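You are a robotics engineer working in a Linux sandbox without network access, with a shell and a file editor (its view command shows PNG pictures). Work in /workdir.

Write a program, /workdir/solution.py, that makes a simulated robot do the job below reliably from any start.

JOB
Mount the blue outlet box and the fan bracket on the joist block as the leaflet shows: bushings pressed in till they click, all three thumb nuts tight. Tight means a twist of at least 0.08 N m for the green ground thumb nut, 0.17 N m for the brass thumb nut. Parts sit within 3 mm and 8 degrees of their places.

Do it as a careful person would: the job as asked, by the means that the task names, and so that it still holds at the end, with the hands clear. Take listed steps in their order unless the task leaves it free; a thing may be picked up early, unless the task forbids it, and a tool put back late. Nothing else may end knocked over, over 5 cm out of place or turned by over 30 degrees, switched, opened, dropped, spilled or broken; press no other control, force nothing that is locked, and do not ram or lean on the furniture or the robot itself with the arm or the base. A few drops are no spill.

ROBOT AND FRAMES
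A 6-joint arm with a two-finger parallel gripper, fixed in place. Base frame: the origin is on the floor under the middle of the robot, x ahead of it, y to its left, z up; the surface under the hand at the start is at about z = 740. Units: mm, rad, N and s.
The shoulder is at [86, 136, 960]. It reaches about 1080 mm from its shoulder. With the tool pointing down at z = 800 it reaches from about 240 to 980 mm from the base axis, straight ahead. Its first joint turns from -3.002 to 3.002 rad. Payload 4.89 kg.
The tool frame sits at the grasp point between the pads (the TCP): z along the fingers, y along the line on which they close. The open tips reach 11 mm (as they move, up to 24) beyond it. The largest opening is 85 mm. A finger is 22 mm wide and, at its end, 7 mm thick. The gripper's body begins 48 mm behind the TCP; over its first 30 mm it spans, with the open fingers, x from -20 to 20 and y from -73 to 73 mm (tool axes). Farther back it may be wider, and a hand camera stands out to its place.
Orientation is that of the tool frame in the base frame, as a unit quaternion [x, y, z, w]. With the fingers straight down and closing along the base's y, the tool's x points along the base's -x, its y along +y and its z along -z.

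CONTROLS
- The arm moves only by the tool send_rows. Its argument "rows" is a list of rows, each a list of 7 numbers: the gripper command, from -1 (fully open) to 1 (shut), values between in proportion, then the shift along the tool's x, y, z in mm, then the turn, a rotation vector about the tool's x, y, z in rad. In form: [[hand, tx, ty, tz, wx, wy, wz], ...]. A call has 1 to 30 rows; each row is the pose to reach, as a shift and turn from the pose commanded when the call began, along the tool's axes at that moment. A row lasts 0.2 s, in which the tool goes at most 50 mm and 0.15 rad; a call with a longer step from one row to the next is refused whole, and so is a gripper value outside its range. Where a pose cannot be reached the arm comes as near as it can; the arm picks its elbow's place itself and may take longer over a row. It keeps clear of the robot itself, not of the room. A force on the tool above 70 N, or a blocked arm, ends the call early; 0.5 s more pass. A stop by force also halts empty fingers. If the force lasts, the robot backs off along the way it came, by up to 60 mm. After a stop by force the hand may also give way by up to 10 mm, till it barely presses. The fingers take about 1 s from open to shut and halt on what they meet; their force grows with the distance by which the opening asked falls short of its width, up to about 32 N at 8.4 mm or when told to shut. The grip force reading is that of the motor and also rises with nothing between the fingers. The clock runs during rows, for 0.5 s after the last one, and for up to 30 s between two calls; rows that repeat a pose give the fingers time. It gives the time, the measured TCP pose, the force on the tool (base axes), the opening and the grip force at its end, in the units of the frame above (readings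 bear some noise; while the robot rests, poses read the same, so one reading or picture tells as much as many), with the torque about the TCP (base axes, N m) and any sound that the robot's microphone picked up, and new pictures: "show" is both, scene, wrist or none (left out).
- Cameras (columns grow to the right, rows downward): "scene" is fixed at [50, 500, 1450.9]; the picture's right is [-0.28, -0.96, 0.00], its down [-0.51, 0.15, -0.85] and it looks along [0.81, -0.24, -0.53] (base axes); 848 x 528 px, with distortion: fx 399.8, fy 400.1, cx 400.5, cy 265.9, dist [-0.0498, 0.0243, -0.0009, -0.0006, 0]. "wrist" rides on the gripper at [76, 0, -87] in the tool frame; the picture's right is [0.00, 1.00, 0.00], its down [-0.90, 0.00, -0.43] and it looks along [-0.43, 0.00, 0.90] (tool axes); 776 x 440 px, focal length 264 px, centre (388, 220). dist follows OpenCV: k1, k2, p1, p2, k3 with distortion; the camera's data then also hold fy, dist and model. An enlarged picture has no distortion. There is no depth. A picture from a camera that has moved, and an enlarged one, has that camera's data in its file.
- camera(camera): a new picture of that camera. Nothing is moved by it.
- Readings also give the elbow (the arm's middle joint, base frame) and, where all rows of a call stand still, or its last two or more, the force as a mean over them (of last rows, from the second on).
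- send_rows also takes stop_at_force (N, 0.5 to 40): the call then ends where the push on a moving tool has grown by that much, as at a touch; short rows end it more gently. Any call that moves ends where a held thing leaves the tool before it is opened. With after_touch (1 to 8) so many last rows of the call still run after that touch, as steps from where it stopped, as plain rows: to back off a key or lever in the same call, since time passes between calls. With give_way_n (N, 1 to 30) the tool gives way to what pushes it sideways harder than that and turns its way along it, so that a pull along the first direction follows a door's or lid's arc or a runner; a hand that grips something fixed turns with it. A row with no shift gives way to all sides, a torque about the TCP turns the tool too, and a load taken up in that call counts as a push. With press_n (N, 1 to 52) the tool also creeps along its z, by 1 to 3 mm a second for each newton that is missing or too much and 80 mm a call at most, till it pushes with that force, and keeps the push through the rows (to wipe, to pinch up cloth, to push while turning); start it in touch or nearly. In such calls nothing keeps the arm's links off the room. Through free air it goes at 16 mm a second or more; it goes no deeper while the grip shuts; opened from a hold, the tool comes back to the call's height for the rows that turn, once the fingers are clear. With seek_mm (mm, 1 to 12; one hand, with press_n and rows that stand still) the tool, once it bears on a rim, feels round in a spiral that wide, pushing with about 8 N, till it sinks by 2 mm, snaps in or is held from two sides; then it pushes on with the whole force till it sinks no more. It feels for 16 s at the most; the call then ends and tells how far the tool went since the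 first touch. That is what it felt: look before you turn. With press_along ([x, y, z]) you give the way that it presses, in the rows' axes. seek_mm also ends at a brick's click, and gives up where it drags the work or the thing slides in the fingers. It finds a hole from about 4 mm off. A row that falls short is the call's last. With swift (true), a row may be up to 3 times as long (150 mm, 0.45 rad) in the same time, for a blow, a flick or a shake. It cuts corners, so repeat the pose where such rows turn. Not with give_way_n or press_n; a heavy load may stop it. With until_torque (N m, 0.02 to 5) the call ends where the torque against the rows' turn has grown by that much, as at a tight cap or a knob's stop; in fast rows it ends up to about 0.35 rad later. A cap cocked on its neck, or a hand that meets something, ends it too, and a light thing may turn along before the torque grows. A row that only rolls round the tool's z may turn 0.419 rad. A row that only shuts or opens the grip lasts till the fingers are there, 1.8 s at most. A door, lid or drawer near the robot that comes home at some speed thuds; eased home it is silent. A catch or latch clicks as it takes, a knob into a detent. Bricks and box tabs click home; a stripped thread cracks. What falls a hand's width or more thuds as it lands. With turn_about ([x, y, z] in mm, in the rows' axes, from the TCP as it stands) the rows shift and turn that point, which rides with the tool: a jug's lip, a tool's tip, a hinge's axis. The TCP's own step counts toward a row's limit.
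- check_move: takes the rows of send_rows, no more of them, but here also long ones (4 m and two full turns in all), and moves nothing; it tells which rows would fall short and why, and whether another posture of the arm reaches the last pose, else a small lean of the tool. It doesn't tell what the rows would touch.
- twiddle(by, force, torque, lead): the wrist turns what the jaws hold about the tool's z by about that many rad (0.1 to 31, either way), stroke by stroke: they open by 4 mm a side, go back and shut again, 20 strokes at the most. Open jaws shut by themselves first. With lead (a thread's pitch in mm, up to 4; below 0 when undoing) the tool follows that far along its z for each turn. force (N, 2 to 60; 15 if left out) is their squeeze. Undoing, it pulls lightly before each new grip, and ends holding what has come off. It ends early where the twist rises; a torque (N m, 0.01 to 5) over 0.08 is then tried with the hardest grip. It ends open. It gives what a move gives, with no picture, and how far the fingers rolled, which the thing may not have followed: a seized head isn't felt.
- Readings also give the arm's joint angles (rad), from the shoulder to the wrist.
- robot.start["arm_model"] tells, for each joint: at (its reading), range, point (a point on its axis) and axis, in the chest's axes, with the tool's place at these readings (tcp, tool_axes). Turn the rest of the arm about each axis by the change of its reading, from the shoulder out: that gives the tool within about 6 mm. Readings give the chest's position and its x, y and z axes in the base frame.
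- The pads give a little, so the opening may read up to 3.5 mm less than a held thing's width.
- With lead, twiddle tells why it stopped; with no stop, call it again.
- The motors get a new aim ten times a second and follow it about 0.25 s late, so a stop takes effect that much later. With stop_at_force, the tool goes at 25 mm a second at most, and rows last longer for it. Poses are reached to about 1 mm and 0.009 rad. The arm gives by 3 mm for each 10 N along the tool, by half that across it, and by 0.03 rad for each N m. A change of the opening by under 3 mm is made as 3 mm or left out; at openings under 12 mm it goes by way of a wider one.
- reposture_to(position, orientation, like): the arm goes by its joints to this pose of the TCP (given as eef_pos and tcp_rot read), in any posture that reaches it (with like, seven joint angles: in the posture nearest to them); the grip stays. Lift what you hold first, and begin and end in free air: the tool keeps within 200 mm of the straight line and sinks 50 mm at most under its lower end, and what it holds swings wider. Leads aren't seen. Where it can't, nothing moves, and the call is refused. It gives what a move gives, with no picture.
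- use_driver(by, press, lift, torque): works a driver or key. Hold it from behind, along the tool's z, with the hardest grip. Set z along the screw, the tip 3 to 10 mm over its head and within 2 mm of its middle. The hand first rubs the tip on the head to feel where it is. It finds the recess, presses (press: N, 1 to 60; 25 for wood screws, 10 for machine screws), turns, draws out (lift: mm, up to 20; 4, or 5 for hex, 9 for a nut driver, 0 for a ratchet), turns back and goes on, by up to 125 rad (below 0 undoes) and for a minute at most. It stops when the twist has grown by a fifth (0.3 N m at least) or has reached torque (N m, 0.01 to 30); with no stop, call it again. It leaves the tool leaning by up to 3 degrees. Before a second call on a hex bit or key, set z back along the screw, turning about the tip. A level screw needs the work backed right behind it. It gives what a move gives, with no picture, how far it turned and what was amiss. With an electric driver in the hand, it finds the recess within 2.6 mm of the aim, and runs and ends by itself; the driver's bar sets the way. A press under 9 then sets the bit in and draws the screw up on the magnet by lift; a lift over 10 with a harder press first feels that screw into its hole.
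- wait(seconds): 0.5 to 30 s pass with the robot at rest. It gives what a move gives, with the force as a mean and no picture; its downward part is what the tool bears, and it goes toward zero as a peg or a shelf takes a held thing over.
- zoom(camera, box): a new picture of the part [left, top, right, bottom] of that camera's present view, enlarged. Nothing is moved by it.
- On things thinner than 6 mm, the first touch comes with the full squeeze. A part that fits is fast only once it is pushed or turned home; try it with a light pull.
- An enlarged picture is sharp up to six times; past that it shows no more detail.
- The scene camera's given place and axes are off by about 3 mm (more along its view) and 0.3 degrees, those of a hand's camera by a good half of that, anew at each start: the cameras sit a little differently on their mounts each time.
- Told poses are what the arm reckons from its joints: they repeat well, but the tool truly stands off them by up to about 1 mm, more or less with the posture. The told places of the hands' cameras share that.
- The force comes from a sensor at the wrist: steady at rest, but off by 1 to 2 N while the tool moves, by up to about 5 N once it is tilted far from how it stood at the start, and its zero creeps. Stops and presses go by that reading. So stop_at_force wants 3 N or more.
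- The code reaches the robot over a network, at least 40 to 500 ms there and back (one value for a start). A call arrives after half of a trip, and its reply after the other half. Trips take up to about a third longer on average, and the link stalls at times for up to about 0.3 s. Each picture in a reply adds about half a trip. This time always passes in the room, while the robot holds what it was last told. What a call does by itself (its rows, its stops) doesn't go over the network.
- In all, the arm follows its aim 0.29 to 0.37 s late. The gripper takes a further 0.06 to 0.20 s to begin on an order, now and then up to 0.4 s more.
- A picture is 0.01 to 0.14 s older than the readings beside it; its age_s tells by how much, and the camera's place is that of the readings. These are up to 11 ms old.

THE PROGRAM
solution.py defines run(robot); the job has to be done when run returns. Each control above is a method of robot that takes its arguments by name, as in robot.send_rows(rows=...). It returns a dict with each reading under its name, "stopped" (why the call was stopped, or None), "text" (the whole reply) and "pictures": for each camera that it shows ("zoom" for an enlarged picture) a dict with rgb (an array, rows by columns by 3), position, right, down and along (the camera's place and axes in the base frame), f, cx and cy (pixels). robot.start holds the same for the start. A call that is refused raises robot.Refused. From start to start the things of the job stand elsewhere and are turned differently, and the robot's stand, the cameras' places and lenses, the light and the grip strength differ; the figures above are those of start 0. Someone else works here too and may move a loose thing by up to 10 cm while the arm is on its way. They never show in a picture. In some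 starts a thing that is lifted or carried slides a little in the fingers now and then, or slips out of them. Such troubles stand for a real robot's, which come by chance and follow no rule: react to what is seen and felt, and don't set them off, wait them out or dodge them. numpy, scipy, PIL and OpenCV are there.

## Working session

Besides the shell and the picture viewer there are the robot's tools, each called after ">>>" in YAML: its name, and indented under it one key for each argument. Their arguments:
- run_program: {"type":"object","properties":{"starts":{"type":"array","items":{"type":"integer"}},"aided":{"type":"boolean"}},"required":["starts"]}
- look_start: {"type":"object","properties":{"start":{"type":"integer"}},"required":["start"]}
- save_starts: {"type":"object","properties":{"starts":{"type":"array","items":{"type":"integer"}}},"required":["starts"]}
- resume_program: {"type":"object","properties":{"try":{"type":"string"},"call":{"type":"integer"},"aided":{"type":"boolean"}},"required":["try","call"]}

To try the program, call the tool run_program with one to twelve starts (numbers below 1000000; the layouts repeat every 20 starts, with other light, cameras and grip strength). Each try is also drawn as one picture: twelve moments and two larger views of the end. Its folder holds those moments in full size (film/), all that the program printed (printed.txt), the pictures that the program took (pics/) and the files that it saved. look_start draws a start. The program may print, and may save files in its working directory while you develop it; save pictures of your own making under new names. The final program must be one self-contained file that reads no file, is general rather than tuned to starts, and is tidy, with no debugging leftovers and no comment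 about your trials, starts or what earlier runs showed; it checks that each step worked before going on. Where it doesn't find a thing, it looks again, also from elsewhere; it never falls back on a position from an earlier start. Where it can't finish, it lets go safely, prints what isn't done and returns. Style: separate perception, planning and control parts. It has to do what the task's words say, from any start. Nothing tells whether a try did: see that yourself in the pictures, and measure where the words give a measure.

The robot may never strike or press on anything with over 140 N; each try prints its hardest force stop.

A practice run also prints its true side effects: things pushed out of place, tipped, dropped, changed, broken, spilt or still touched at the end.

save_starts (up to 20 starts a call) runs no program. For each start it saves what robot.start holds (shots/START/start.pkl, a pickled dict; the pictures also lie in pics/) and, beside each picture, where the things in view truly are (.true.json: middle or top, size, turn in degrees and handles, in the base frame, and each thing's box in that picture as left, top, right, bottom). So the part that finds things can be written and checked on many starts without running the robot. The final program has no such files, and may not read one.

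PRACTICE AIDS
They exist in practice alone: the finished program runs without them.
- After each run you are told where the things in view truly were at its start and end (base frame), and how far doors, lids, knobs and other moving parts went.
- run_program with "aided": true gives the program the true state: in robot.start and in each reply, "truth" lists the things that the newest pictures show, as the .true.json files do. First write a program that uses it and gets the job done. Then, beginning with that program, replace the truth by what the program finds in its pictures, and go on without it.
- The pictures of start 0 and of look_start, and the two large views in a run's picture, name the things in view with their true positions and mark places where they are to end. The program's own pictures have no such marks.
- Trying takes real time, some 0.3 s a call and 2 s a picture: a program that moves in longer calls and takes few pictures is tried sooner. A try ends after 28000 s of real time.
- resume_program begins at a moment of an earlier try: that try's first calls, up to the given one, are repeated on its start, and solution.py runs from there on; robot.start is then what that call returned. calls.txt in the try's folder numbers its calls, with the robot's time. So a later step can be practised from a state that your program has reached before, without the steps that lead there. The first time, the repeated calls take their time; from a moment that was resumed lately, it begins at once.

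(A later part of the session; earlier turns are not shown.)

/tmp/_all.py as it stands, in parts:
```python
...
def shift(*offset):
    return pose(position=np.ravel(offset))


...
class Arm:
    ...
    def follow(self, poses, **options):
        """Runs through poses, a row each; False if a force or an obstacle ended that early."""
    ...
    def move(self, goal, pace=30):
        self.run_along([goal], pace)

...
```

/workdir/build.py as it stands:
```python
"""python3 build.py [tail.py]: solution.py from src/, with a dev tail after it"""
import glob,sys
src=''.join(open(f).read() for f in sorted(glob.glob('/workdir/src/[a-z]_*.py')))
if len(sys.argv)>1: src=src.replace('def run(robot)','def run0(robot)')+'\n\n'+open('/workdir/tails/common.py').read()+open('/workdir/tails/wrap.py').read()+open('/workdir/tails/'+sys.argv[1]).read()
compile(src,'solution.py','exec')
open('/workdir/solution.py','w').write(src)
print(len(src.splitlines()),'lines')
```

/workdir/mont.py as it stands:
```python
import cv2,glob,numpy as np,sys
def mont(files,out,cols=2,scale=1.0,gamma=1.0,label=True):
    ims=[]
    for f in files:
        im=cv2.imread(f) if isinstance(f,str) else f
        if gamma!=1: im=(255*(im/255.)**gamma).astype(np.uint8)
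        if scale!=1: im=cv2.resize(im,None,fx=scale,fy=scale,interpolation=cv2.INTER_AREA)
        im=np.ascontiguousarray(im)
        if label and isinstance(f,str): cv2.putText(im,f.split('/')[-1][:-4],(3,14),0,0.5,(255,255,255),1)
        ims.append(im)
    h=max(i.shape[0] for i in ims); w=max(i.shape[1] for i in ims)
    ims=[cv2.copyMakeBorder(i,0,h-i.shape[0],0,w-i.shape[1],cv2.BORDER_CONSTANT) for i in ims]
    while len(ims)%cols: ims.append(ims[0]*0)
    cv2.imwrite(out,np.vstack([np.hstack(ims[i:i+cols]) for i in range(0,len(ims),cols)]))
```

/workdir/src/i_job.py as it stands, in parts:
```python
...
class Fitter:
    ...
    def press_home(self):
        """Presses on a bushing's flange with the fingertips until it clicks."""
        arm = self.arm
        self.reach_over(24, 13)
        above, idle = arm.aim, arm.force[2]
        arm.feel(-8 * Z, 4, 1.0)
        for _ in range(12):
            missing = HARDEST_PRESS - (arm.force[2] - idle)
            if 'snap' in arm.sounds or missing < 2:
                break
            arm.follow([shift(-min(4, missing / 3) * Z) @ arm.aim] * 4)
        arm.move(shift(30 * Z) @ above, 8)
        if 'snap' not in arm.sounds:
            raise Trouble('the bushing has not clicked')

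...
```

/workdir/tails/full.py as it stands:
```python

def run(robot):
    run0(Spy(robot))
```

View /tmp/m.png

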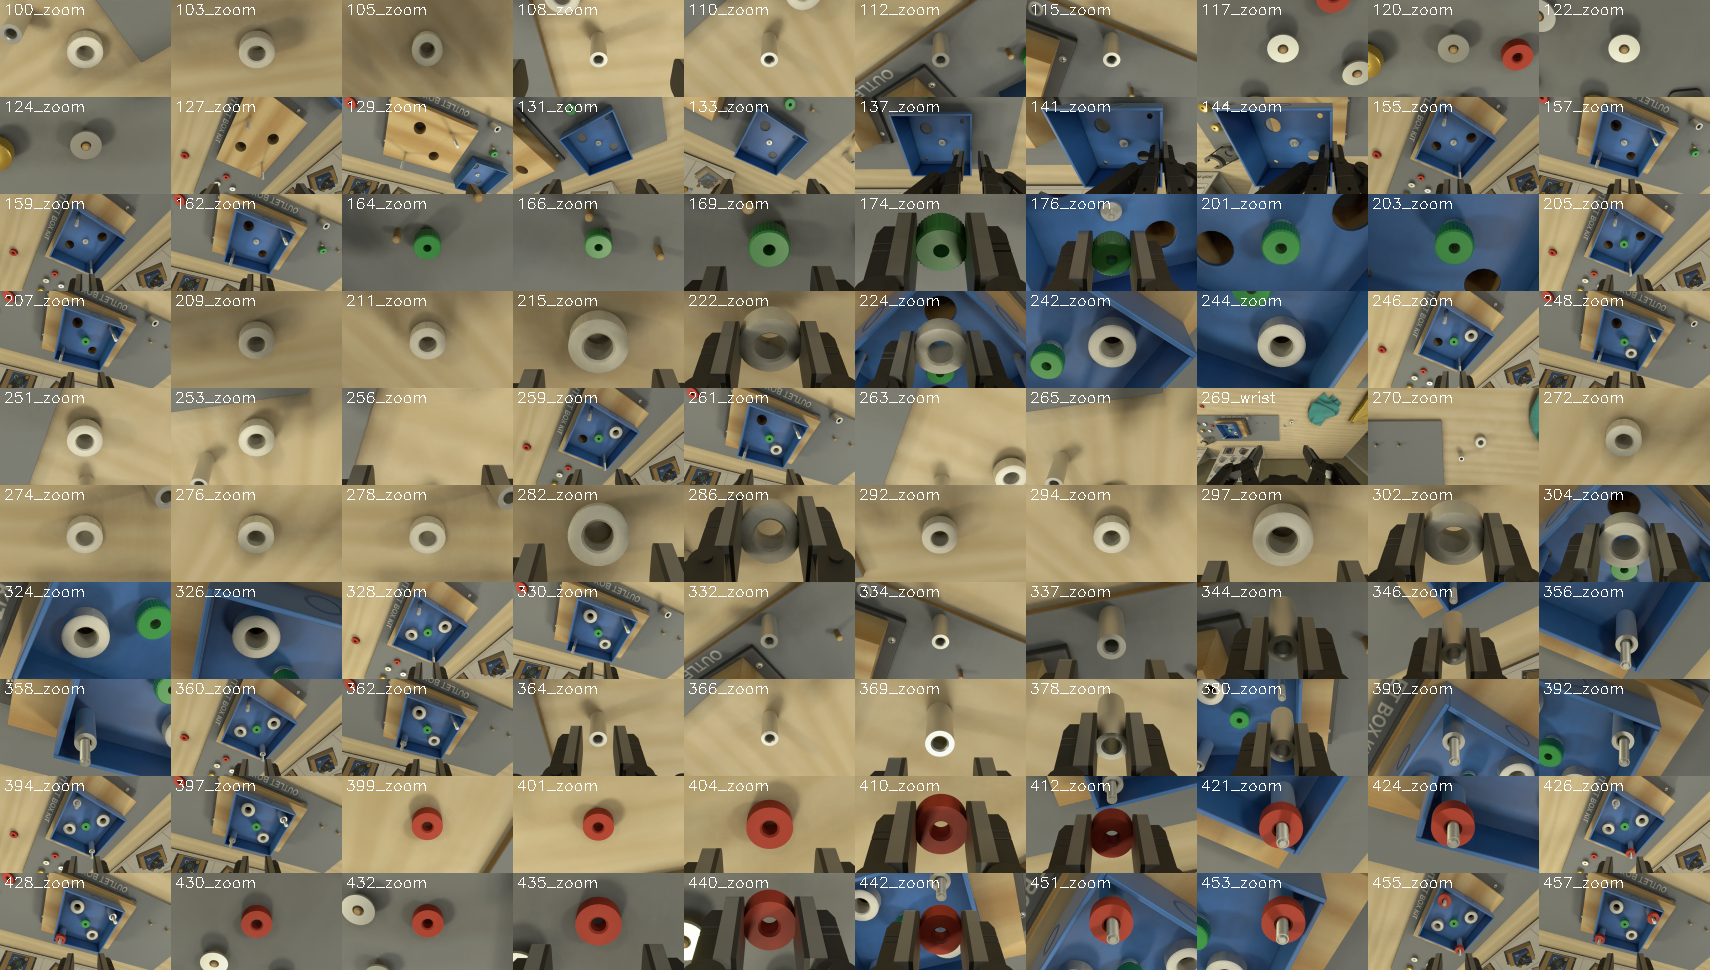

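```bash
cd /workdir; grep -B1 twiddle runs/046_start203/calls.txt; echo; grep -A12 "\[153\] twiddle" runs/026_start102/printed.txt | cut -c1-700; grep -B1 twiddle runs/026_start102/calls.txt | head -14
```

```text
148 457.3 s send_rows
149 496.9 s twiddle
--
156 512.5 s send_rows
157 566.8 s twiddle
--
159 569.5 s send_rows
160 628.1 s twiddle
--
518 1491.5 s send_rows
519 1534.7 s twiddle
--
525 1550.6 s send_rows
526 1604.7 s twiddle
527 1606.2 s send_rows
528 1664.5 s twiddle
--
559 1737.0 s send_rows
560 1779.8 s twiddle
--
566 1795.6 s send_rows
567 1849.7 s twiddle
--
569 1852.5 s send_rows
570 1910.8 s twiddle

   [153] twiddle {'by': 12, 'force': 15, 'torque': 0.125, 'lead': 0.8} 0 p [547.8, -189.9, 833.7] F [0.2, 0.3, -0.1] T [-0.05, 0.03, 0.01] o 28.9 0.0 mean force: [-0.24, 0.19, -0.13] | fingers rolled: 12.008 | strokes: 5
   [161] twiddle {'by': 15, 'force': 15, 'torque': 0.125, 'lead': 0.2} 0 p [547.1, -190.3, 829.2] F [-0.6, 0.0, 0.1] T [0.0, -0.09, 0.01] o 28.5 0.1 mean force: [-0.39, 0.04, 0.12] | fingers rolled: 14.992 | strokes: 6
   [165] twiddle {'by': 15, 'force': 15, 'torque': 0.125, 'lead': 0.2} 0 p [545.2, -190.3, 832.4] F [1.1, 0.0, 0.3] T [-0.02, -0.06, 0.06] o 18.9 36.3 mean force: [-0.9, -0.39, 0.83] | stops so far: 1, the hardest at 70 N | stopped: the force on the tool passed its limit at 70 N (the readings are from after the stop); the commanded  | fingers rolled: 10.315 | strokes: 5
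   [169] twiddle {'by': 15, 'force': 15, 'torque': 0.125, 'lead': 0.2} 0 p [547.6, -190.1, 830.9] F [-0.7, 0.4, 0.4] T [-0.06, -0.08, 0.0] o 28.9 0.0 mean force: [-0.58, -0.02, 0.22] | stops so far: 1, the hardest at 70 N | fingers rolled: 0.017 | strokes: 2 | stopped: the twist at the wrist rose to the torque asked for
  check [43, 44] [ 0.    0.11 -0.08] T0.1 Y6.6 sup 0.81 in block [-0.54 -0.13  7.09]
## saved step1 at call 175, pics 71, t=600.7
===== 2 cable bushing real 781s
  block [45, 46] [-0.76 -0.69  0.  ] T0.0 Y-0.3 sup 0.85 box [-0.    0.49  0.34] T0.2 Y1.1
  inspect [47, 48] cable bushing [604.1 159.1 757.6] [604.11 159.08 748.56] T0.0 Y1.6 sure 0.73 hover -0.5 guesses [0, 0]
  grasp lean 0 tilt 0 facing 16 open 40.2 at [604.11 159.08 781.66]
  held 49 [ 0.22  0.07 32.24] was [ 0.14  0.   32.64] rot [ 0.02 -0.04  0.  ] sup 0.59 free [ 0.32  0.19 32.11] [ 0.61 -0.03 -0.08] open 28.5
  held 50 [ 0.3   0.08 32.22] was [ 0.22  0.07 32.24] rot [ 0.02  0.17 -0.  ] sup 0.60 free [ 0.53  0.09 32.86] [0.09 2.54 0.01] open 28.5
  drift 51 [ 0.17 -0.38 -0.  ] sup 0.71
152 403.3 s send_rows
153 445.0 s twiddle
--
160 461.6 s send_rows
161 515.2 s twiddle
--
164 518.9 s send_rows
165 572.0 s twiddle
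--
168 575.9 s send_rows
169 588.1 s twiddle
--
522 1385.5 s send_rows
523 1428.2 s twiddle
```

>>> run_program:
  starts: [210,215,216,201]

```text
start 210: the program ran to its end; ended at 2097 s after 604 calls; force stops 0; side effects: none; picture: runs/047_start210/film.png
truly, at the start (base frame, mm): blue outlet box middle [643.0, 1.0, 768.0], turned 80.0 degrees; steel spacer middle [660.0, 118.0, 767.0], turned -4.0 degrees; rubber isolator middle [706.0, -333.0, 744.0], turned 30.0 degrees; wide washer middle [578.0, -420.0, 759.0], turned -90.0 degrees; steel spacer middle [455.0, -47.0, 767.0], turned 143.0 degrees; rubber isolator middle [353.0, -275.0, 744.0], turned -8.0 degrees; wide washer middle [518.0, -420.0, 759.0], turned -90.0 degrees; ball seat bracket middle [652.0, -538.0, 774.0], turned -98.0 degrees; green ground thumb nut middle [653.0, -107.0, 756.0], turned -169.0 degrees; cable bushing middle [663.0, 181.0, 750.0], turned 168.0 degrees; brass thumb nut middle [578.0, -485.0, 756.0], turned 90.0 degrees; cable bushing middle [594.0, 161.0, 758.0], turned 96.0 degrees; brass thumb nut middle [518.0, -485.0, 756.0], turned 90.0 degrees; joist block middle [548.0, -190.0, 803.0], turned -90.0 degrees; grey kit board middle [573.0, -190.0, 751.0], turned -90.0 degrees
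truly, at the end (base frame, mm): blue outlet box middle [548.0, -190.0, 814.0], turned 91.0 degrees; steel spacer middle [506.0, -147.0, 816.0], turned 16.0 degrees; wide washer middle [590.0, -232.0, 847.0], turned -69.0 degrees; steel spacer middle [589.0, -232.0, 816.0], turned 108.0 degrees; rubber isolator middle [505.0, -148.0, 838.0], turned 18.0 degrees; wide washer middle [506.0, -148.0, 847.0], turned -69.0 degrees; ball seat bracket middle [548.0, -190.0, 868.0], turned -45.0 degrees; green ground thumb nut middle [548.0, -190.0, 810.0], turned 170.0 degrees; cable bushing middle [575.0, -162.0, 801.0], turned -172.0 degrees; brass thumb nut middle [590.0, -232.0, 855.0], turned 91.0 degrees; cable bushing middle [520.0, -219.0, 801.0], turned 131.0 degrees; brass thumb nut middle [506.0, -148.0, 855.0], turned 102.0 degrees; joist block middle [548.0, -190.0, 803.0], turned -90.0 degrees; grey kit board middle [573.0, -190.0, 751.0], turned -90.0 degrees; outlet box leaflet middle [853.0, -175.0, 873.0], turned -87.0 degrees
All parts are mounted; the bushings have clicked and the nuts are tight.

start 215: the program ran to its end; ended at 2145 s after 655 calls; force stops 0; side effects: none; picture: runs/047_start215/film.png
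truly, at the start (base frame, mm): blue outlet box middle [785.0, 181.0, 759.0], turned 147.0 degrees; steel spacer middle [436.0, -124.0, 758.0], turned -46.0 degrees; rubber isolator middle [481.0, -334.0, 753.0], turned -87.0 degrees; wide washer middle [578.0, -370.0, 759.0], turned -90.0 degrees; steel spacer middle [663.0, 18.0, 767.0], turned -55.0 degrees; rubber isolator middle [698.0, -258.0, 751.0], turned 124.0 degrees; wide washer middle [518.0, -370.0, 759.0], turned -90.0 degrees; ball seat bracket middle [725.0, -424.0, 771.0], turned 169.0 degrees; green ground thumb nut middle [619.0, 26.0, 756.0], turned -49.0 degrees; cable bushing middle [436.0, 212.0, 754.0], turned 90.0 degrees; brass thumb nut middle [578.0, -435.0, 756.0], turned 90.0 degrees; cable bushing middle [560.0, 100.0, 758.0], turned -77.0 degrees; brass thumb nut middle [518.0, -435.0, 756.0], turned 90.0 degrees; joist block middle [548.0, -140.0, 803.0], turned -90.0 degrees
truly, at the end (base frame, mm): blue outlet box middle [549.0, -140.0, 814.0], turned 90.0 degrees; wide washer middle [590.0, -183.0, 847.0], turned -79.0 degrees; steel spacer middle [506.0, -99.0, 816.0], turned -77.0 degrees; wide washer middle [506.0, -100.0, 847.0], turned -72.0 degrees; ball seat bracket middle [548.0, -141.0, 868.0], turned -45.0 degrees; green ground thumb nut middle [549.0, -140.0, 810.0], turned -65.0 degrees; cable bushing middle [577.0, -112.0, 801.0], turned -146.0 degrees; brass thumb nut middle [590.0, -183.0, 855.0], turned 103.0 degrees; cable bushing middle [521.0, -168.0, 801.0], turned 132.0 degrees; brass thumb nut middle [506.0, -99.0, 855.0], turned 100.0 degrees; joist block middle [548.0, -141.0, 803.0], turned -90.0 degrees; grey kit board middle [573.0, -140.0,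 751.0], turned -90.0 degrees; outlet box leaflet middle [833.0, -144.0, 873.0], turned -89.0 degrees
All parts are mounted; the bushings have clicked and the nuts are tight.

start 216: the program ran to its end; ended at 1854 s after 588 calls; force stops 0; side effects: none; picture: runs/047_start216/film.png
truly, at the start (base frame, mm): blue outlet box middle [618.0, -28.0, 768.0], turned -90.0 degrees; steel spacer middle [461.0, 49.0, 767.0], turned 112.0 degrees; rubber isolator middle [661.0, -288.0, 753.0], turned -83.0 degrees; wide washer middle [578.0, -470.0, 759.0], turned -90.0 degrees; steel spacer middle [469.0, -67.0, 767.0], turned -34.0 degrees; rubber isolator middle [480.0, -467.0, 753.0], turned -104.0 degrees; wide washer middle [518.0, -470.0, 759.0], turned -90.0 degrees; ball seat bracket middle [693.0, -539.0, 774.0], turned 9.0 degrees; green ground thumb nut middle [682.0, 61.0, 756.0], turned 156.0 degrees; cable bushing middle [788.0, 71.0, 749.0], turned 168.0 degrees; brass thumb nut middle [578.0, -535.0, 756.0], turned 90.0 degrees; cable bushing middle [650.0, 157.0, 749.0], turned -15.0 degrees; brass thumb nut middle [518.0, -535.0, 756.0], turned 90.0 degrees
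truly, at the end (base frame, mm): blue outlet box middle [548.0, -240.0, 814.0], turned -88.0 degrees; steel spacer middle [590.0, -282.0, 816.0], turned 84.0 degrees; wide washer middle [589.0, -282.0, 847.0], turned -71.0 degrees; steel spacer middle [505.0, -198.0, 816.0], turned -70.0 degrees; rubber isolator middle [505.0, -198.0, 838.0], turned -81.0 degrees; wide washer middle [505.0, -198.0, 847.0], turned -50.0 degrees; ball seat bracket middle [548.0, -240.0, 868.0], turned -45.0 degrees; green ground thumb nut middle [548.0, -240.0, 810.0], turned 125.0 degrees; cable bushing middle [521.0, -268.0, 801.0], turned -157.0 degrees; brass thumb nut middle [590.0, -282.0, 855.0], turned 88.0 degrees; cable bushing middle [575.0, -211.0, 801.0], turned 12.0 degrees; brass thumb nut middle [506.0, -198.0, 855.0], turned 104.0 degrees; joist block middle [548.0, -240.0, 803.0], turned -90.0 degrees; grey kit board middle [573.0, -240.0, 751.0], turned -90.0 degrees; outlet box leaflet middle [845.0, -225.0, 873.0], turned -91.0 degrees
Trying again: the move was cut short: stopped in row 4: the held thing left the tool; the commanded pose is now the measured one.
Trying again: the move was cut short: stopped in row 5: the held thing left the tool; the commanded pose is now the measured one.
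All parts are mounted; the bushings have clicked and the nuts are tight.

start 201: the program ran to its end; ended at 2116 s after 592 calls; force stops 0; side effects: none; picture: runs/047_start201/film.png
truly, at the start (base frame, mm): blue outlet box middle [618.0, -28.0, 768.0], turned -90.0 degrees; steel spacer middle [379.0, -321.0, 758.0], turned 108.0 degrees; rubber isolator middle [682.0, -324.0, 753.0], turned 90.0 degrees; wide washer middle [578.0, -470.0, 759.0], turned -90.0 degrees; steel spacer middle [745.0, 32.0, 758.0], turned 130.0 degrees; rubber isolator middle [646.0, -155.0, 753.0], turned 169.0 degrees; wide washer middle [518.0, -470.0, 759.0], turned -90.0 degrees; ball seat bracket middle [721.0, -540.0, 771.0], turned 154.0 degrees; green ground thumb nut middle [481.0, -22.0, 756.0], turned 121.0 degrees; cable bushing middle [455.0, 171.0, 749.0], turned 130.0 degrees; brass thumb nut middle [578.0, -535.0, 756.0], turned 90.0 degrees; cable bushing middle [551.0, 85.0, 758.0], turned -162.0 degrees; brass thumb nut middle [518.0, -535.0, 756.0], turned 90.0 degrees; joist block middle [548.0, -240.0, 803.0], turned -90.0 degrees; grey kit board middle [573.0, -240.0, 751.0], turned -90.0 degrees; outlet box leaflet middle [820.0, -241.0, 873.0], turned -92.0 degrees
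truly, at the end (base frame, mm): blue outlet box middle [548.0, -240.0, 814.0], turned -89.0 degrees; steel spacer middle [506.0, -198.0, 816.0], turned 138.0 degrees; wide washer middle [590.0, -283.0, 847.0], turned -64.0 degrees; steel spacer middle [590.0, -282.0, 816.0], turned 112.0 degrees; wide washer middle [506.0, -197.0, 847.0], turned -102.0 degrees; ball seat bracket middle [548.0, -240.0, 868.0], turned -45.0 degrees; green ground thumb nut middle [548.0, -240.0, 810.0], turned 92.0 degrees; cable bushing middle [520.0, -268.0, 801.0], turned 168.0 degrees; brass thumb nut middle [591.0, -282.0, 855.0], turned 88.0 degrees; cable bushing middle [575.0, -211.0, 801.0], turned 58.0 degrees; brass thumb nut middle [506.0, -198.0, 855.0], turned 111.0 degrees; joist block middle [548.0, -240.0, 803.0], turned -90.0 degrees; grey kit board middle [573.0, -240.0, 751.0], turned -90.0 degrees; outlet box leaflet middle [820.0, -241.0, 873.0], turned -92.0 degrees
Trying again: the move was cut short: stopped in row 5: the held thing left the tool; the commanded pose is now the measured one.
All parts are mounted; the bushings have clicked and the nuts are tight.
```

```bash
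cd /workdir; python3 - <<'E'
import glob,cv2
from mont import mont
ims=[]
for r in sorted(glob.glob('runs/04[567]_start*')):
    fs=sorted(glob.glob(r+'/pics/*.png'))
    for f in (fs[-7],fs[-1]):
        im=cv2.resize(cv2.imread(f),None,fx=0.38,fy=0.38,interpolation=cv2.INTER_AREA); cv2.putText(im,r[-3:],(3,14),0,0.5,(255,255,255),1); ims.append(im)
mont(ims,'/tmp/m.png',6,1.0,0.8)
E
python3 - <<'E'
import sys,glob
sys.path.insert(0,'/workdir')
from mont import mont
fs=[f for f in sorted(glob.glob('/workdir/runs/047_start216/pics/*.png')) if 120<=int(f.split('/')[-1][:3])<=470]
mont(fs[:100],'/tmp/m2.png',10,0.22,0.8)
E
```

```text
(no output)
```

View /tmp/m.png

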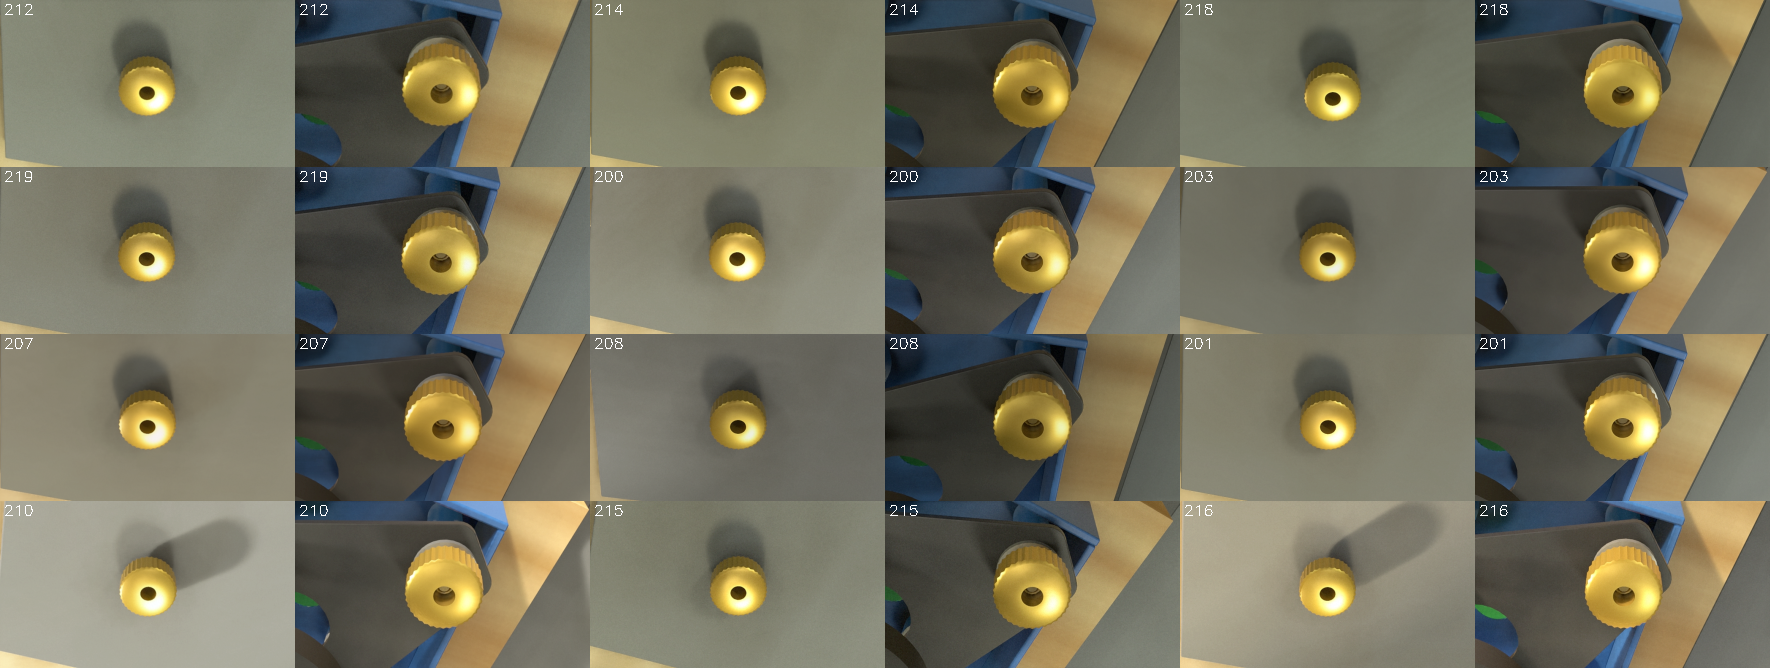

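View /tmp/m2.png

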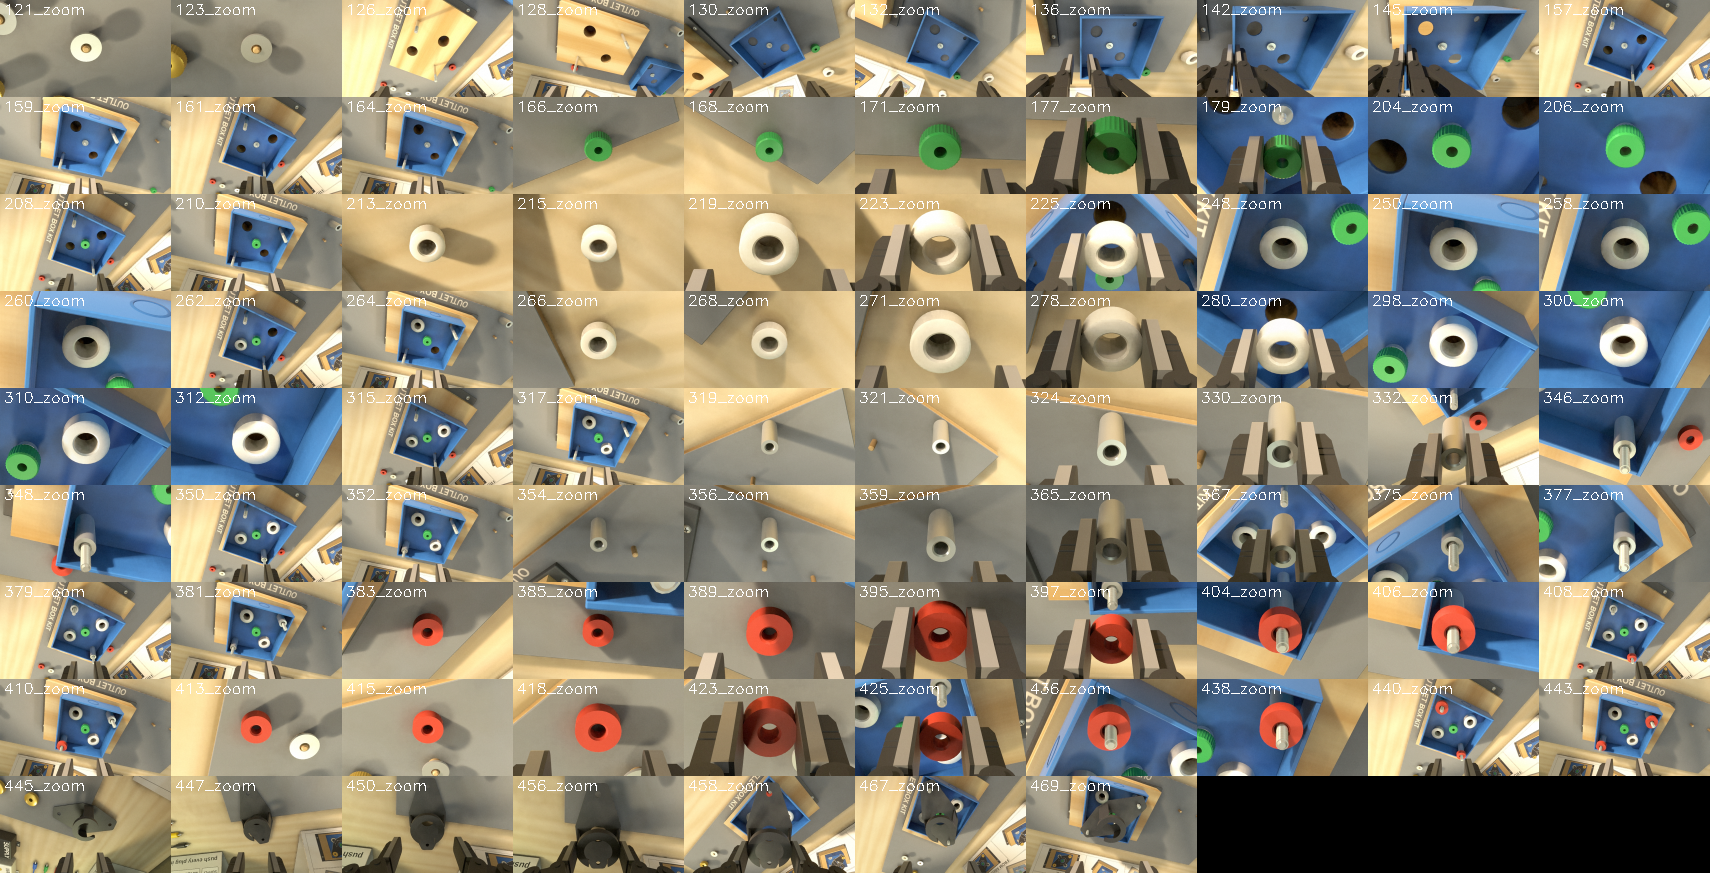

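```bash
cd /workdir; python3 - <<'E'
def sub(p,old,new):
    s=open(p).read(); assert old in s,old; open(p,'w').write(s.replace(old,new))
sub('src/i_job.py','''        arm.move(shift(30 * Z) @ above, 8)
''','''        arm.follow([above] * 5)
        arm.move(shift(30 * Z) @ above, 8)
''')
E
cat > where.py <<'E'
"""where each zoom picture is aimed, to list the places of inspected parts"""
import sys,glob,json,numpy as np
from mont import mont
r,a,b=sys.argv[1],int(sys.argv[2]),int(sys.argv[3])
fs=[f for f in sorted(glob.glob(f'runs/{r}/pics/*.png')) if a<=int(f.split('/')[-1][:3])<=b]
print(len(fs)); mont(fs[:168],sys.argv[4],12,0.18,0.8)
E
python3 where.py 046_start207 200 800 /tmp/m.png; python3 where.py 045_start218 200 800 /tmp/m2.png
```

```text
163
128
```

View /tmp/m.png

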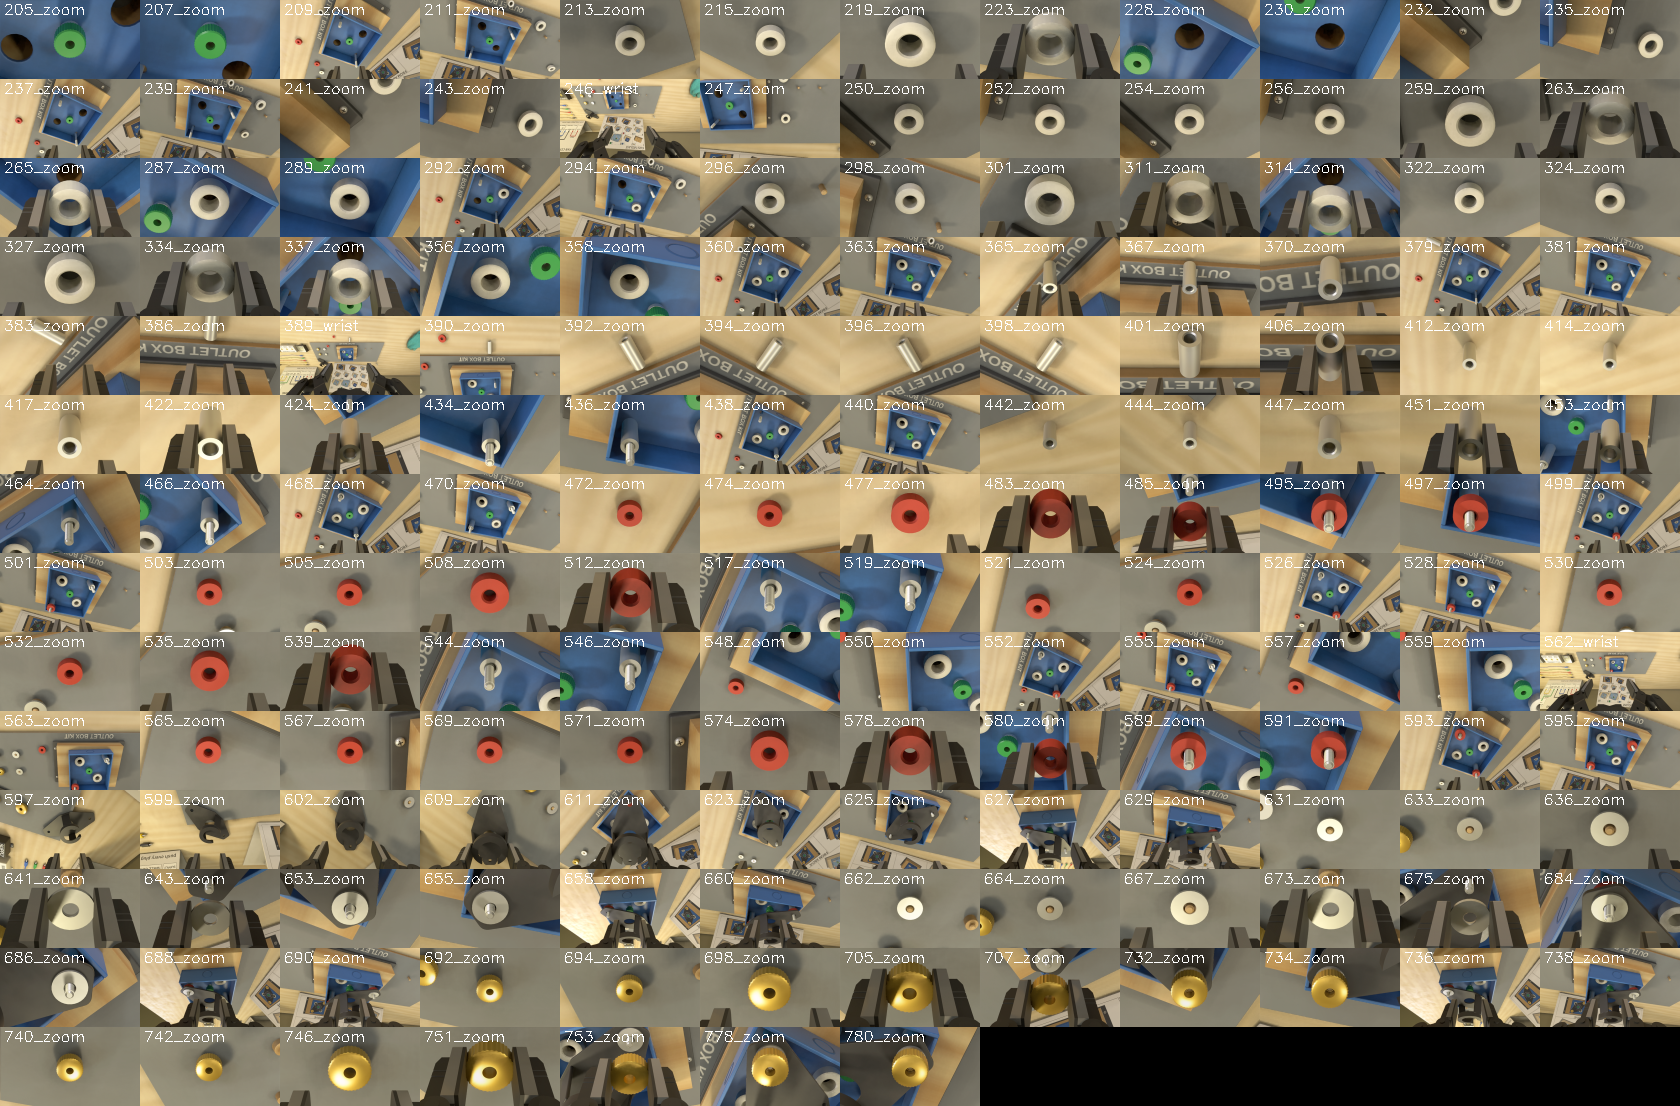

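View /tmp/m2.png

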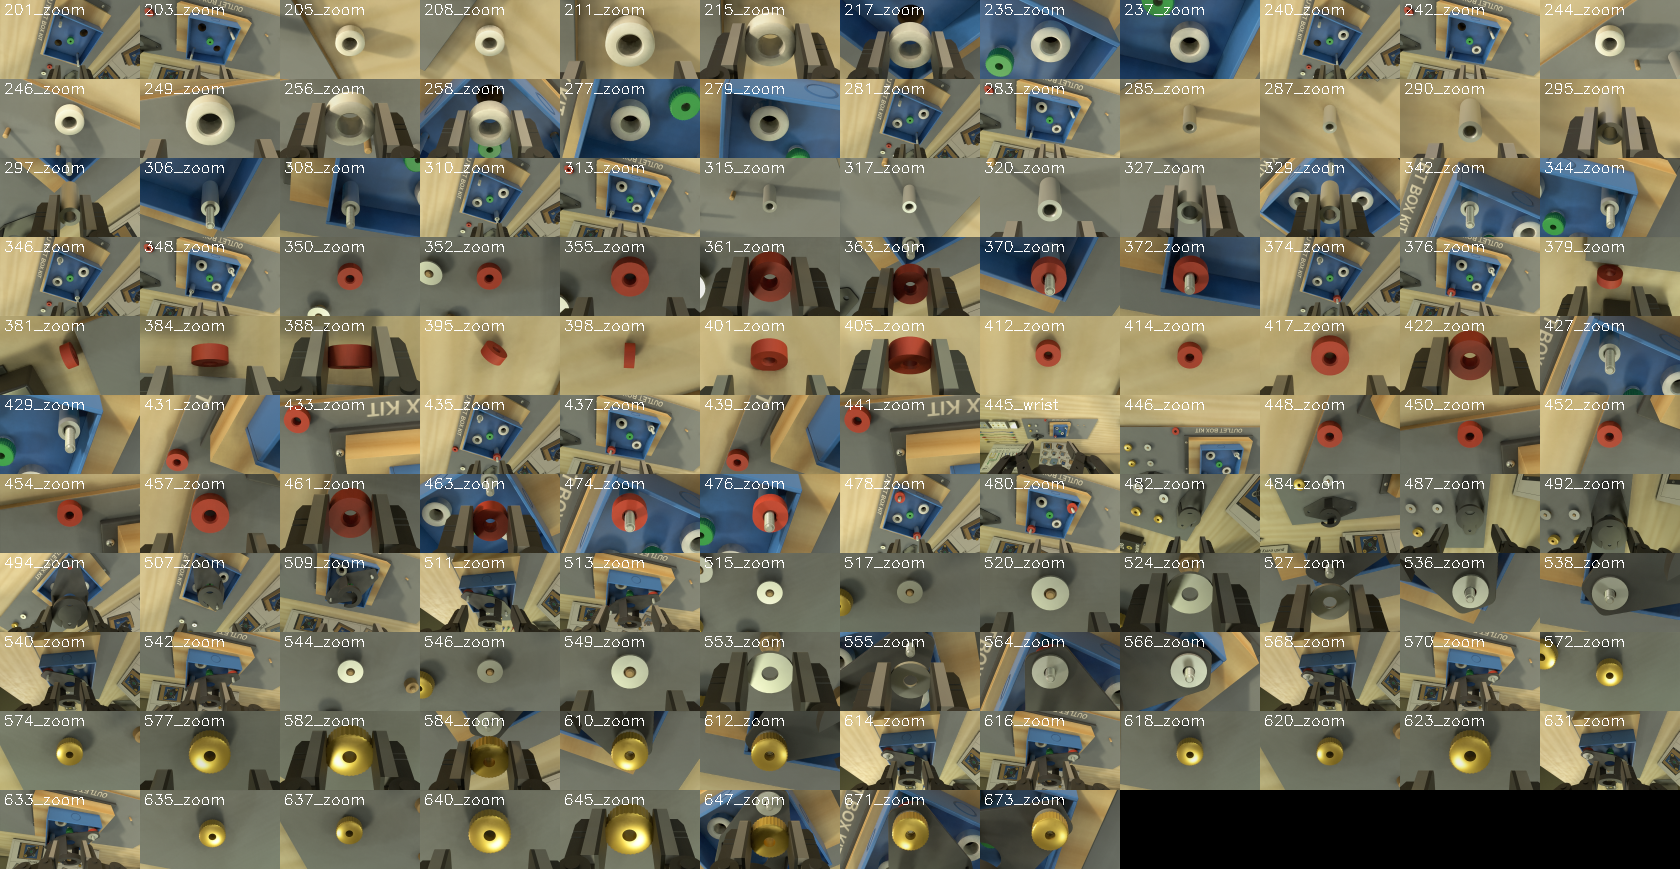

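```bash
cd /workdir; cat tails/drops.py; cat rep2.py; python3 build.py full.py
```

```text
DROP={'share':None,'done':set()}
_ra=Arm.run_along
def _run_along(A,way,pace=40):
    share=DROP['share']
    if share is None: return _ra(A,way,pace)
    DROP['share']=None
    way=list(way); _ra(A,way[:max(1,int(round(share*len(way))))],pace)
    asked=A.asked; print(f'  DROP at share {share:.2f}',A.pose[:3,3],'call',A.robot.n)
    A.grip(min(85,A.opening+14)); A.grip(asked)
    raise Trouble('the move was cut short: (test drop)')
Arm.run_along=_run_along
_offer=Fitter.offer
def _offer2(F,step):
    k=id(step); n=DROP.setdefault(k,0); DROP[k]+=1
    if n<2 and RNG.random()<(0.3*(n==0) if step.kind in LARGE else 0.7 if n==0 else 0.15): DROP['share']=RNG.uniform(0.05,0.85)
    return _offer(F,step)
Fitter.offer=_offer2
def run(robot):
    global RNG
    RNG=np.random.default_rng(int(abs(np.asarray(robot.start['pictures']['wrist']['rgb'],float).sum())))
    F=Fitter(Spy(robot)); F.get_ready()
    for step in STEPS:
        try: F.carry_out(step)
        except MISHAPS as e:
            print('Stopped:',e); save(F,F.arm.robot,f'fail{STEPS.index(step) if False else len(F.bench.mounted)}')
            break
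    F.stand_back()
    print('END'+' '*1500+'.')
"""compact report: python3 rep2.py 040_start134"""
import sys,glob,re
for d in sorted(glob.glob(f'/workdir/runs/{sys.argv[1]}*')):
    print('##',d.split('/')[-1]); out=[]
    for l in open(d+'/printed.txt').read().split('\n'):
        if l.startswith('====='): out.append('\n'+' '.join(l.split()[1:-2])+':')
        elif 'DROP' in l: out.append('DROP@'+l.split()[-1])
        elif l.startswith('Trying') and 'test drop' not in l: out.append('<'+l[14:52].strip()+'>')
        elif l.startswith(('Stopped','Looking','All parts')): out.append(l[:60])
        elif l.startswith('  set_down'): out.append('sd')
        elif l.startswith('  grasp'): out.append('g'+l.split()[2])
        elif re.match(r'  scan \d+ \(\)',l): out.append('SWEEP')
        elif l.startswith('  scan'): out.append('scan')
        elif l.startswith('  inspect'):
            m=re.search(r'inspect \[(\d+).*T([\d.]+) .*sure ([\d.]+)',l); out.append(f'i{float(m[2]):.0f}' if float(m[3])>0.42 else f'x{m[1]}')
        elif l.startswith('## saved step'): out.append('OK')
    s=' '.join(out); s=re.sub(r'(x\d+)( x\d+){2,} (x\d+)',r'\1..\3',s); s=re.sub(r'(<[^>]*>)( \1)+',r'\1*',s); print(s)
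2403 lines
```

>>> run_program:
  starts: [203]

```text
start 203: the program ran to its end; ended at 1899 s after 551 calls; force stops 0; side effects: none; picture: runs/048_start203/film.png
truly, at the start (base frame, mm): blue outlet box middle [618.0, 22.0, 768.0], turned -90.0 degrees; steel spacer middle [464.0, -51.0, 767.0], turned 177.0 degrees; rubber isolator middle [534.0, -375.0, 753.0], turned -43.0 degrees; wide washer middle [578.0, -420.0, 759.0], turned -90.0 degrees; steel spacer middle [544.0, 221.0, 758.0], turned -51.0 degrees; rubber isolator middle [391.0, -362.0, 744.0], turned -149.0 degrees; wide washer middle [518.0, -420.0, 759.0], turned -90.0 degrees; ball seat bracket middle [681.0, -503.0, 774.0], turned -60.0 degrees; green ground thumb nut middle [528.0, 11.0, 756.0], turned -79.0 degrees; cable bushing middle [494.0, 199.0, 749.0], turned -100.0 degrees; brass thumb nut middle [578.0, -485.0, 756.0], turned 90.0 degrees; cable bushing middle [755.0, 228.0, 749.0], turned -64.0 degrees; brass thumb nut middle [518.0, -485.0, 756.0], turned 90.0 degrees; joist block middle [548.0, -190.0, 803.0], turned -90.0 degrees; grey kit board middle [573.0, -190.0, 751.0], turned -90.0 degrees; outlet box leaflet middle [865.0, -219.0, 873.0], turned -90.0 degrees
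truly, at the end (base frame, mm): blue outlet box middle [548.0, -190.0, 814.0], turned -89.0 degrees; steel spacer middle [590.0, -233.0, 816.0], turned 174.0 degrees; wide washer middle [591.0, -232.0, 847.0], turned -68.0 degrees; steel spacer middle [507.0, -148.0, 816.0], turned -69.0 degrees; wide washer middle [506.0, -149.0, 847.0], turned -69.0 degrees; ball seat bracket middle [549.0, -190.0, 868.0], turned -45.0 degrees; green ground thumb nut middle [548.0, -190.0, 810.0], turned -111.0 degrees; cable bushing middle [521.0, -219.0, 801.0], turned 96.0 degrees; brass thumb nut middle [590.0, -232.0, 855.0], turned 103.0 degrees; cable bushing middle [576.0, -162.0, 801.0], turned -32.0 degrees; brass thumb nut middle [507.0, -148.0, 855.0], turned 88.0 degrees; joist block middle [548.0, -190.0, 803.0], turned -90.0 degrees; grey kit board middle [573.0, -190.0, 751.0], turned -90.0 degrees; outlet box leaflet middle [865.0, -219.0, 873.0], turned -90.0 degrees
 0 p [590.3, -232.4, 877.3] F [-0.3, 0.7, -0.3] T [-0.07, -0.05, -0.02] o 35.6 0.1 mean force: [-0.33, 0.36, -0.37] | fingers rolled: 14.992 | strokes: 6
   [498] twiddle {'by': 15, 'force': 15, 'torque': 0.23, 'lead': 0.25} 0 p [590.1, -232.8, 878.7] F [-1.1, 0.8, -0.1] T [-0.09, -0.18, -0.03] o 35.6 0.0 mean force: [-1.16, 0.8, -0.17] | fingers rolled: 10.751 | strokes: 6 | stopped: the twist at the wrist rose to the torque asked for
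  check [133, 134] [ 0.21  0.08 -0.07] T0.7 Y-0.3 sup 0.66 in block [ 41.74 -42.12  52.93]
## saved step11 at call 505, pics 161, t=1641.2
===== 12 brass thumb nut real 2374s
  block [135, 136] [-0.09 -0.22  0.  ] T0.0 Y-0.0 sup 0.84 box [-0.51 -0.11  0.58] T0.1 Y1.0
  inspect [137, 138] brass thumb nut [ 517.7 -484.9  756.2] [ 517.73 -484.89  748.74] T0.0 Y-0.0 sure 0.76 hover 0.2 guesses [0, 0]
  grasp lean 0 tilt 0 facing -37 open 23.8+12 probe 0.0 at [ 517.73 -484.89  778.16]
  held 139 [ 0.08  0.05 28.81] was [-0.05  0.   29.06] rot [ 0.06 -0.17  0.  ] sup 0.59 free [ 0.3   0.09 28.52] [ 0.34 -0.17  2.64] open 23.9
  held 140 [ 0.25  0.05 28.48] was [ 0.08  0.05 28.81] rot [ 0.04 -0.21  0.  ] sup 0.59 free [ 0.66  0.04 27.98] [ 0.05 -0.04 -3.3 ] open 23.9
  drift 141 [-0.14  0.22 -0.  ] sup 0.86
  height 15.23 lateral [ 0.03 -0.32]
   [529] send_rows {'stop_at_force': 6} 12 p [506.5, -148.4, 882.8] F [-0.5, 0.0, 1.0] T [0.11, -0.07, -0.02] o 23.9 34.4 stopped in row 8: the force on the tool changed by as much as was asked; the commanded pose now lies on the ro
  height 6.82 lateral [-0.12 -0.23]
   [530] twiddle {'by': 12, 'force': 15, 'torque': 0.23, 'lead': 1.0} 0 p [506.4, -148.5, 881.5] F [-0.6, 0.7, -0.2] T [-0.05, -0.1, -0.03] o 35.6 0.2 mean force: [-0.64, 0.74, -0.12] | fingers rolled: 12.008 | strokes: 5
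   [538] twiddle {'by': 15, 'force': 15, 'torque': 0.23, 'lead': 0.25} 0 p [506.4, -148.6, 878.6] F [-0.7, -0.1, -0.5] T [0.05, -0.1, -0.02] o 35.6 0.1 mean force: [-0.71, 0.07, -0.52] | fingers rolled: 14.992 | strokes: 6
   [542] twiddle {'by': 15, 'force': 15, 'torque': 0.23, 'lead': 0.25} 0 p [506.1, -148.4, 878.5] F [-0.9, 0.5, 0.0] T [-0.02, -0.15, -0.02] o 36.0 0.1 mean force: [-0.97, 0.5, -0.01] | fingers rolled: 10.943 | strokes: 6 | stopped: the twist at the wrist rose to the torque asked for
  check [142, 143] [ 0.48  0.01 -0.3 ] T0.9 Y-0.3 sup 0.56 in block [-41.68  42.1   52.7 ]
## saved step12 at call 549, pics 170, t=1892.8
All parts are mounted; the bushings have clicked and the nuts are tight.
```

```bash
cd /workdir; ls runs | tail -4; python3 rep2.py 048; python3 build.py; diff solution.py final_v1.py; grep -n "snap\|left the tool" runs/048_start203/printed.txt | cut -c1-200
```

```text
047_start210
047_start215
047_start216
048_start203
## 048_start203
SWEEP i0 i0 i0 i0 i0 i0 i0 i0 i0 i0 i0 i0 i0 
0 blue outlet box: i0 g0 OK 
1 green ground thumb nut: i0 g0 OK 
2 cable bushing: i0 g0 OK 
3 cable bushing: i0 g0 OK 
4 steel spacer: i0 g0 OK 
5 steel spacer: i0 g0 OK 
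6 rubber isolator: i0 g0 OK 
7 rubber isolator: i0 g0 OK 
8 fan bracket: i0 g0 OK 
9 wide washer: i0 g0 OK 
10 wide washer: i0 g0 OK 
11 brass thumb nut: i0 g0 OK 
12 brass thumb nut: i0 g0 OK All parts are mounted; the bushings have clicked and the nut
2280 lines
2163d2162
<         arm.follow([above] * 5)
68:   [205] send_rows {} 4 p [575.7, -162.6, 834.3] F [-6.6, 3.3, 27.1] T [0.11, 0.01, -0.01] o 13.1 3.1 mean force: [-6.35, 3.16, 26.83] | heard: snap
82:   [245] send_rows {} 4 p [520.6, -219.4, 834.2] F [-3.4, 2.3, 27.9] T [0.1, -0.11, 0.01] o 13.1 2.1 mean force: [-3.46, 2.44, 27.35] | heard: snap
```

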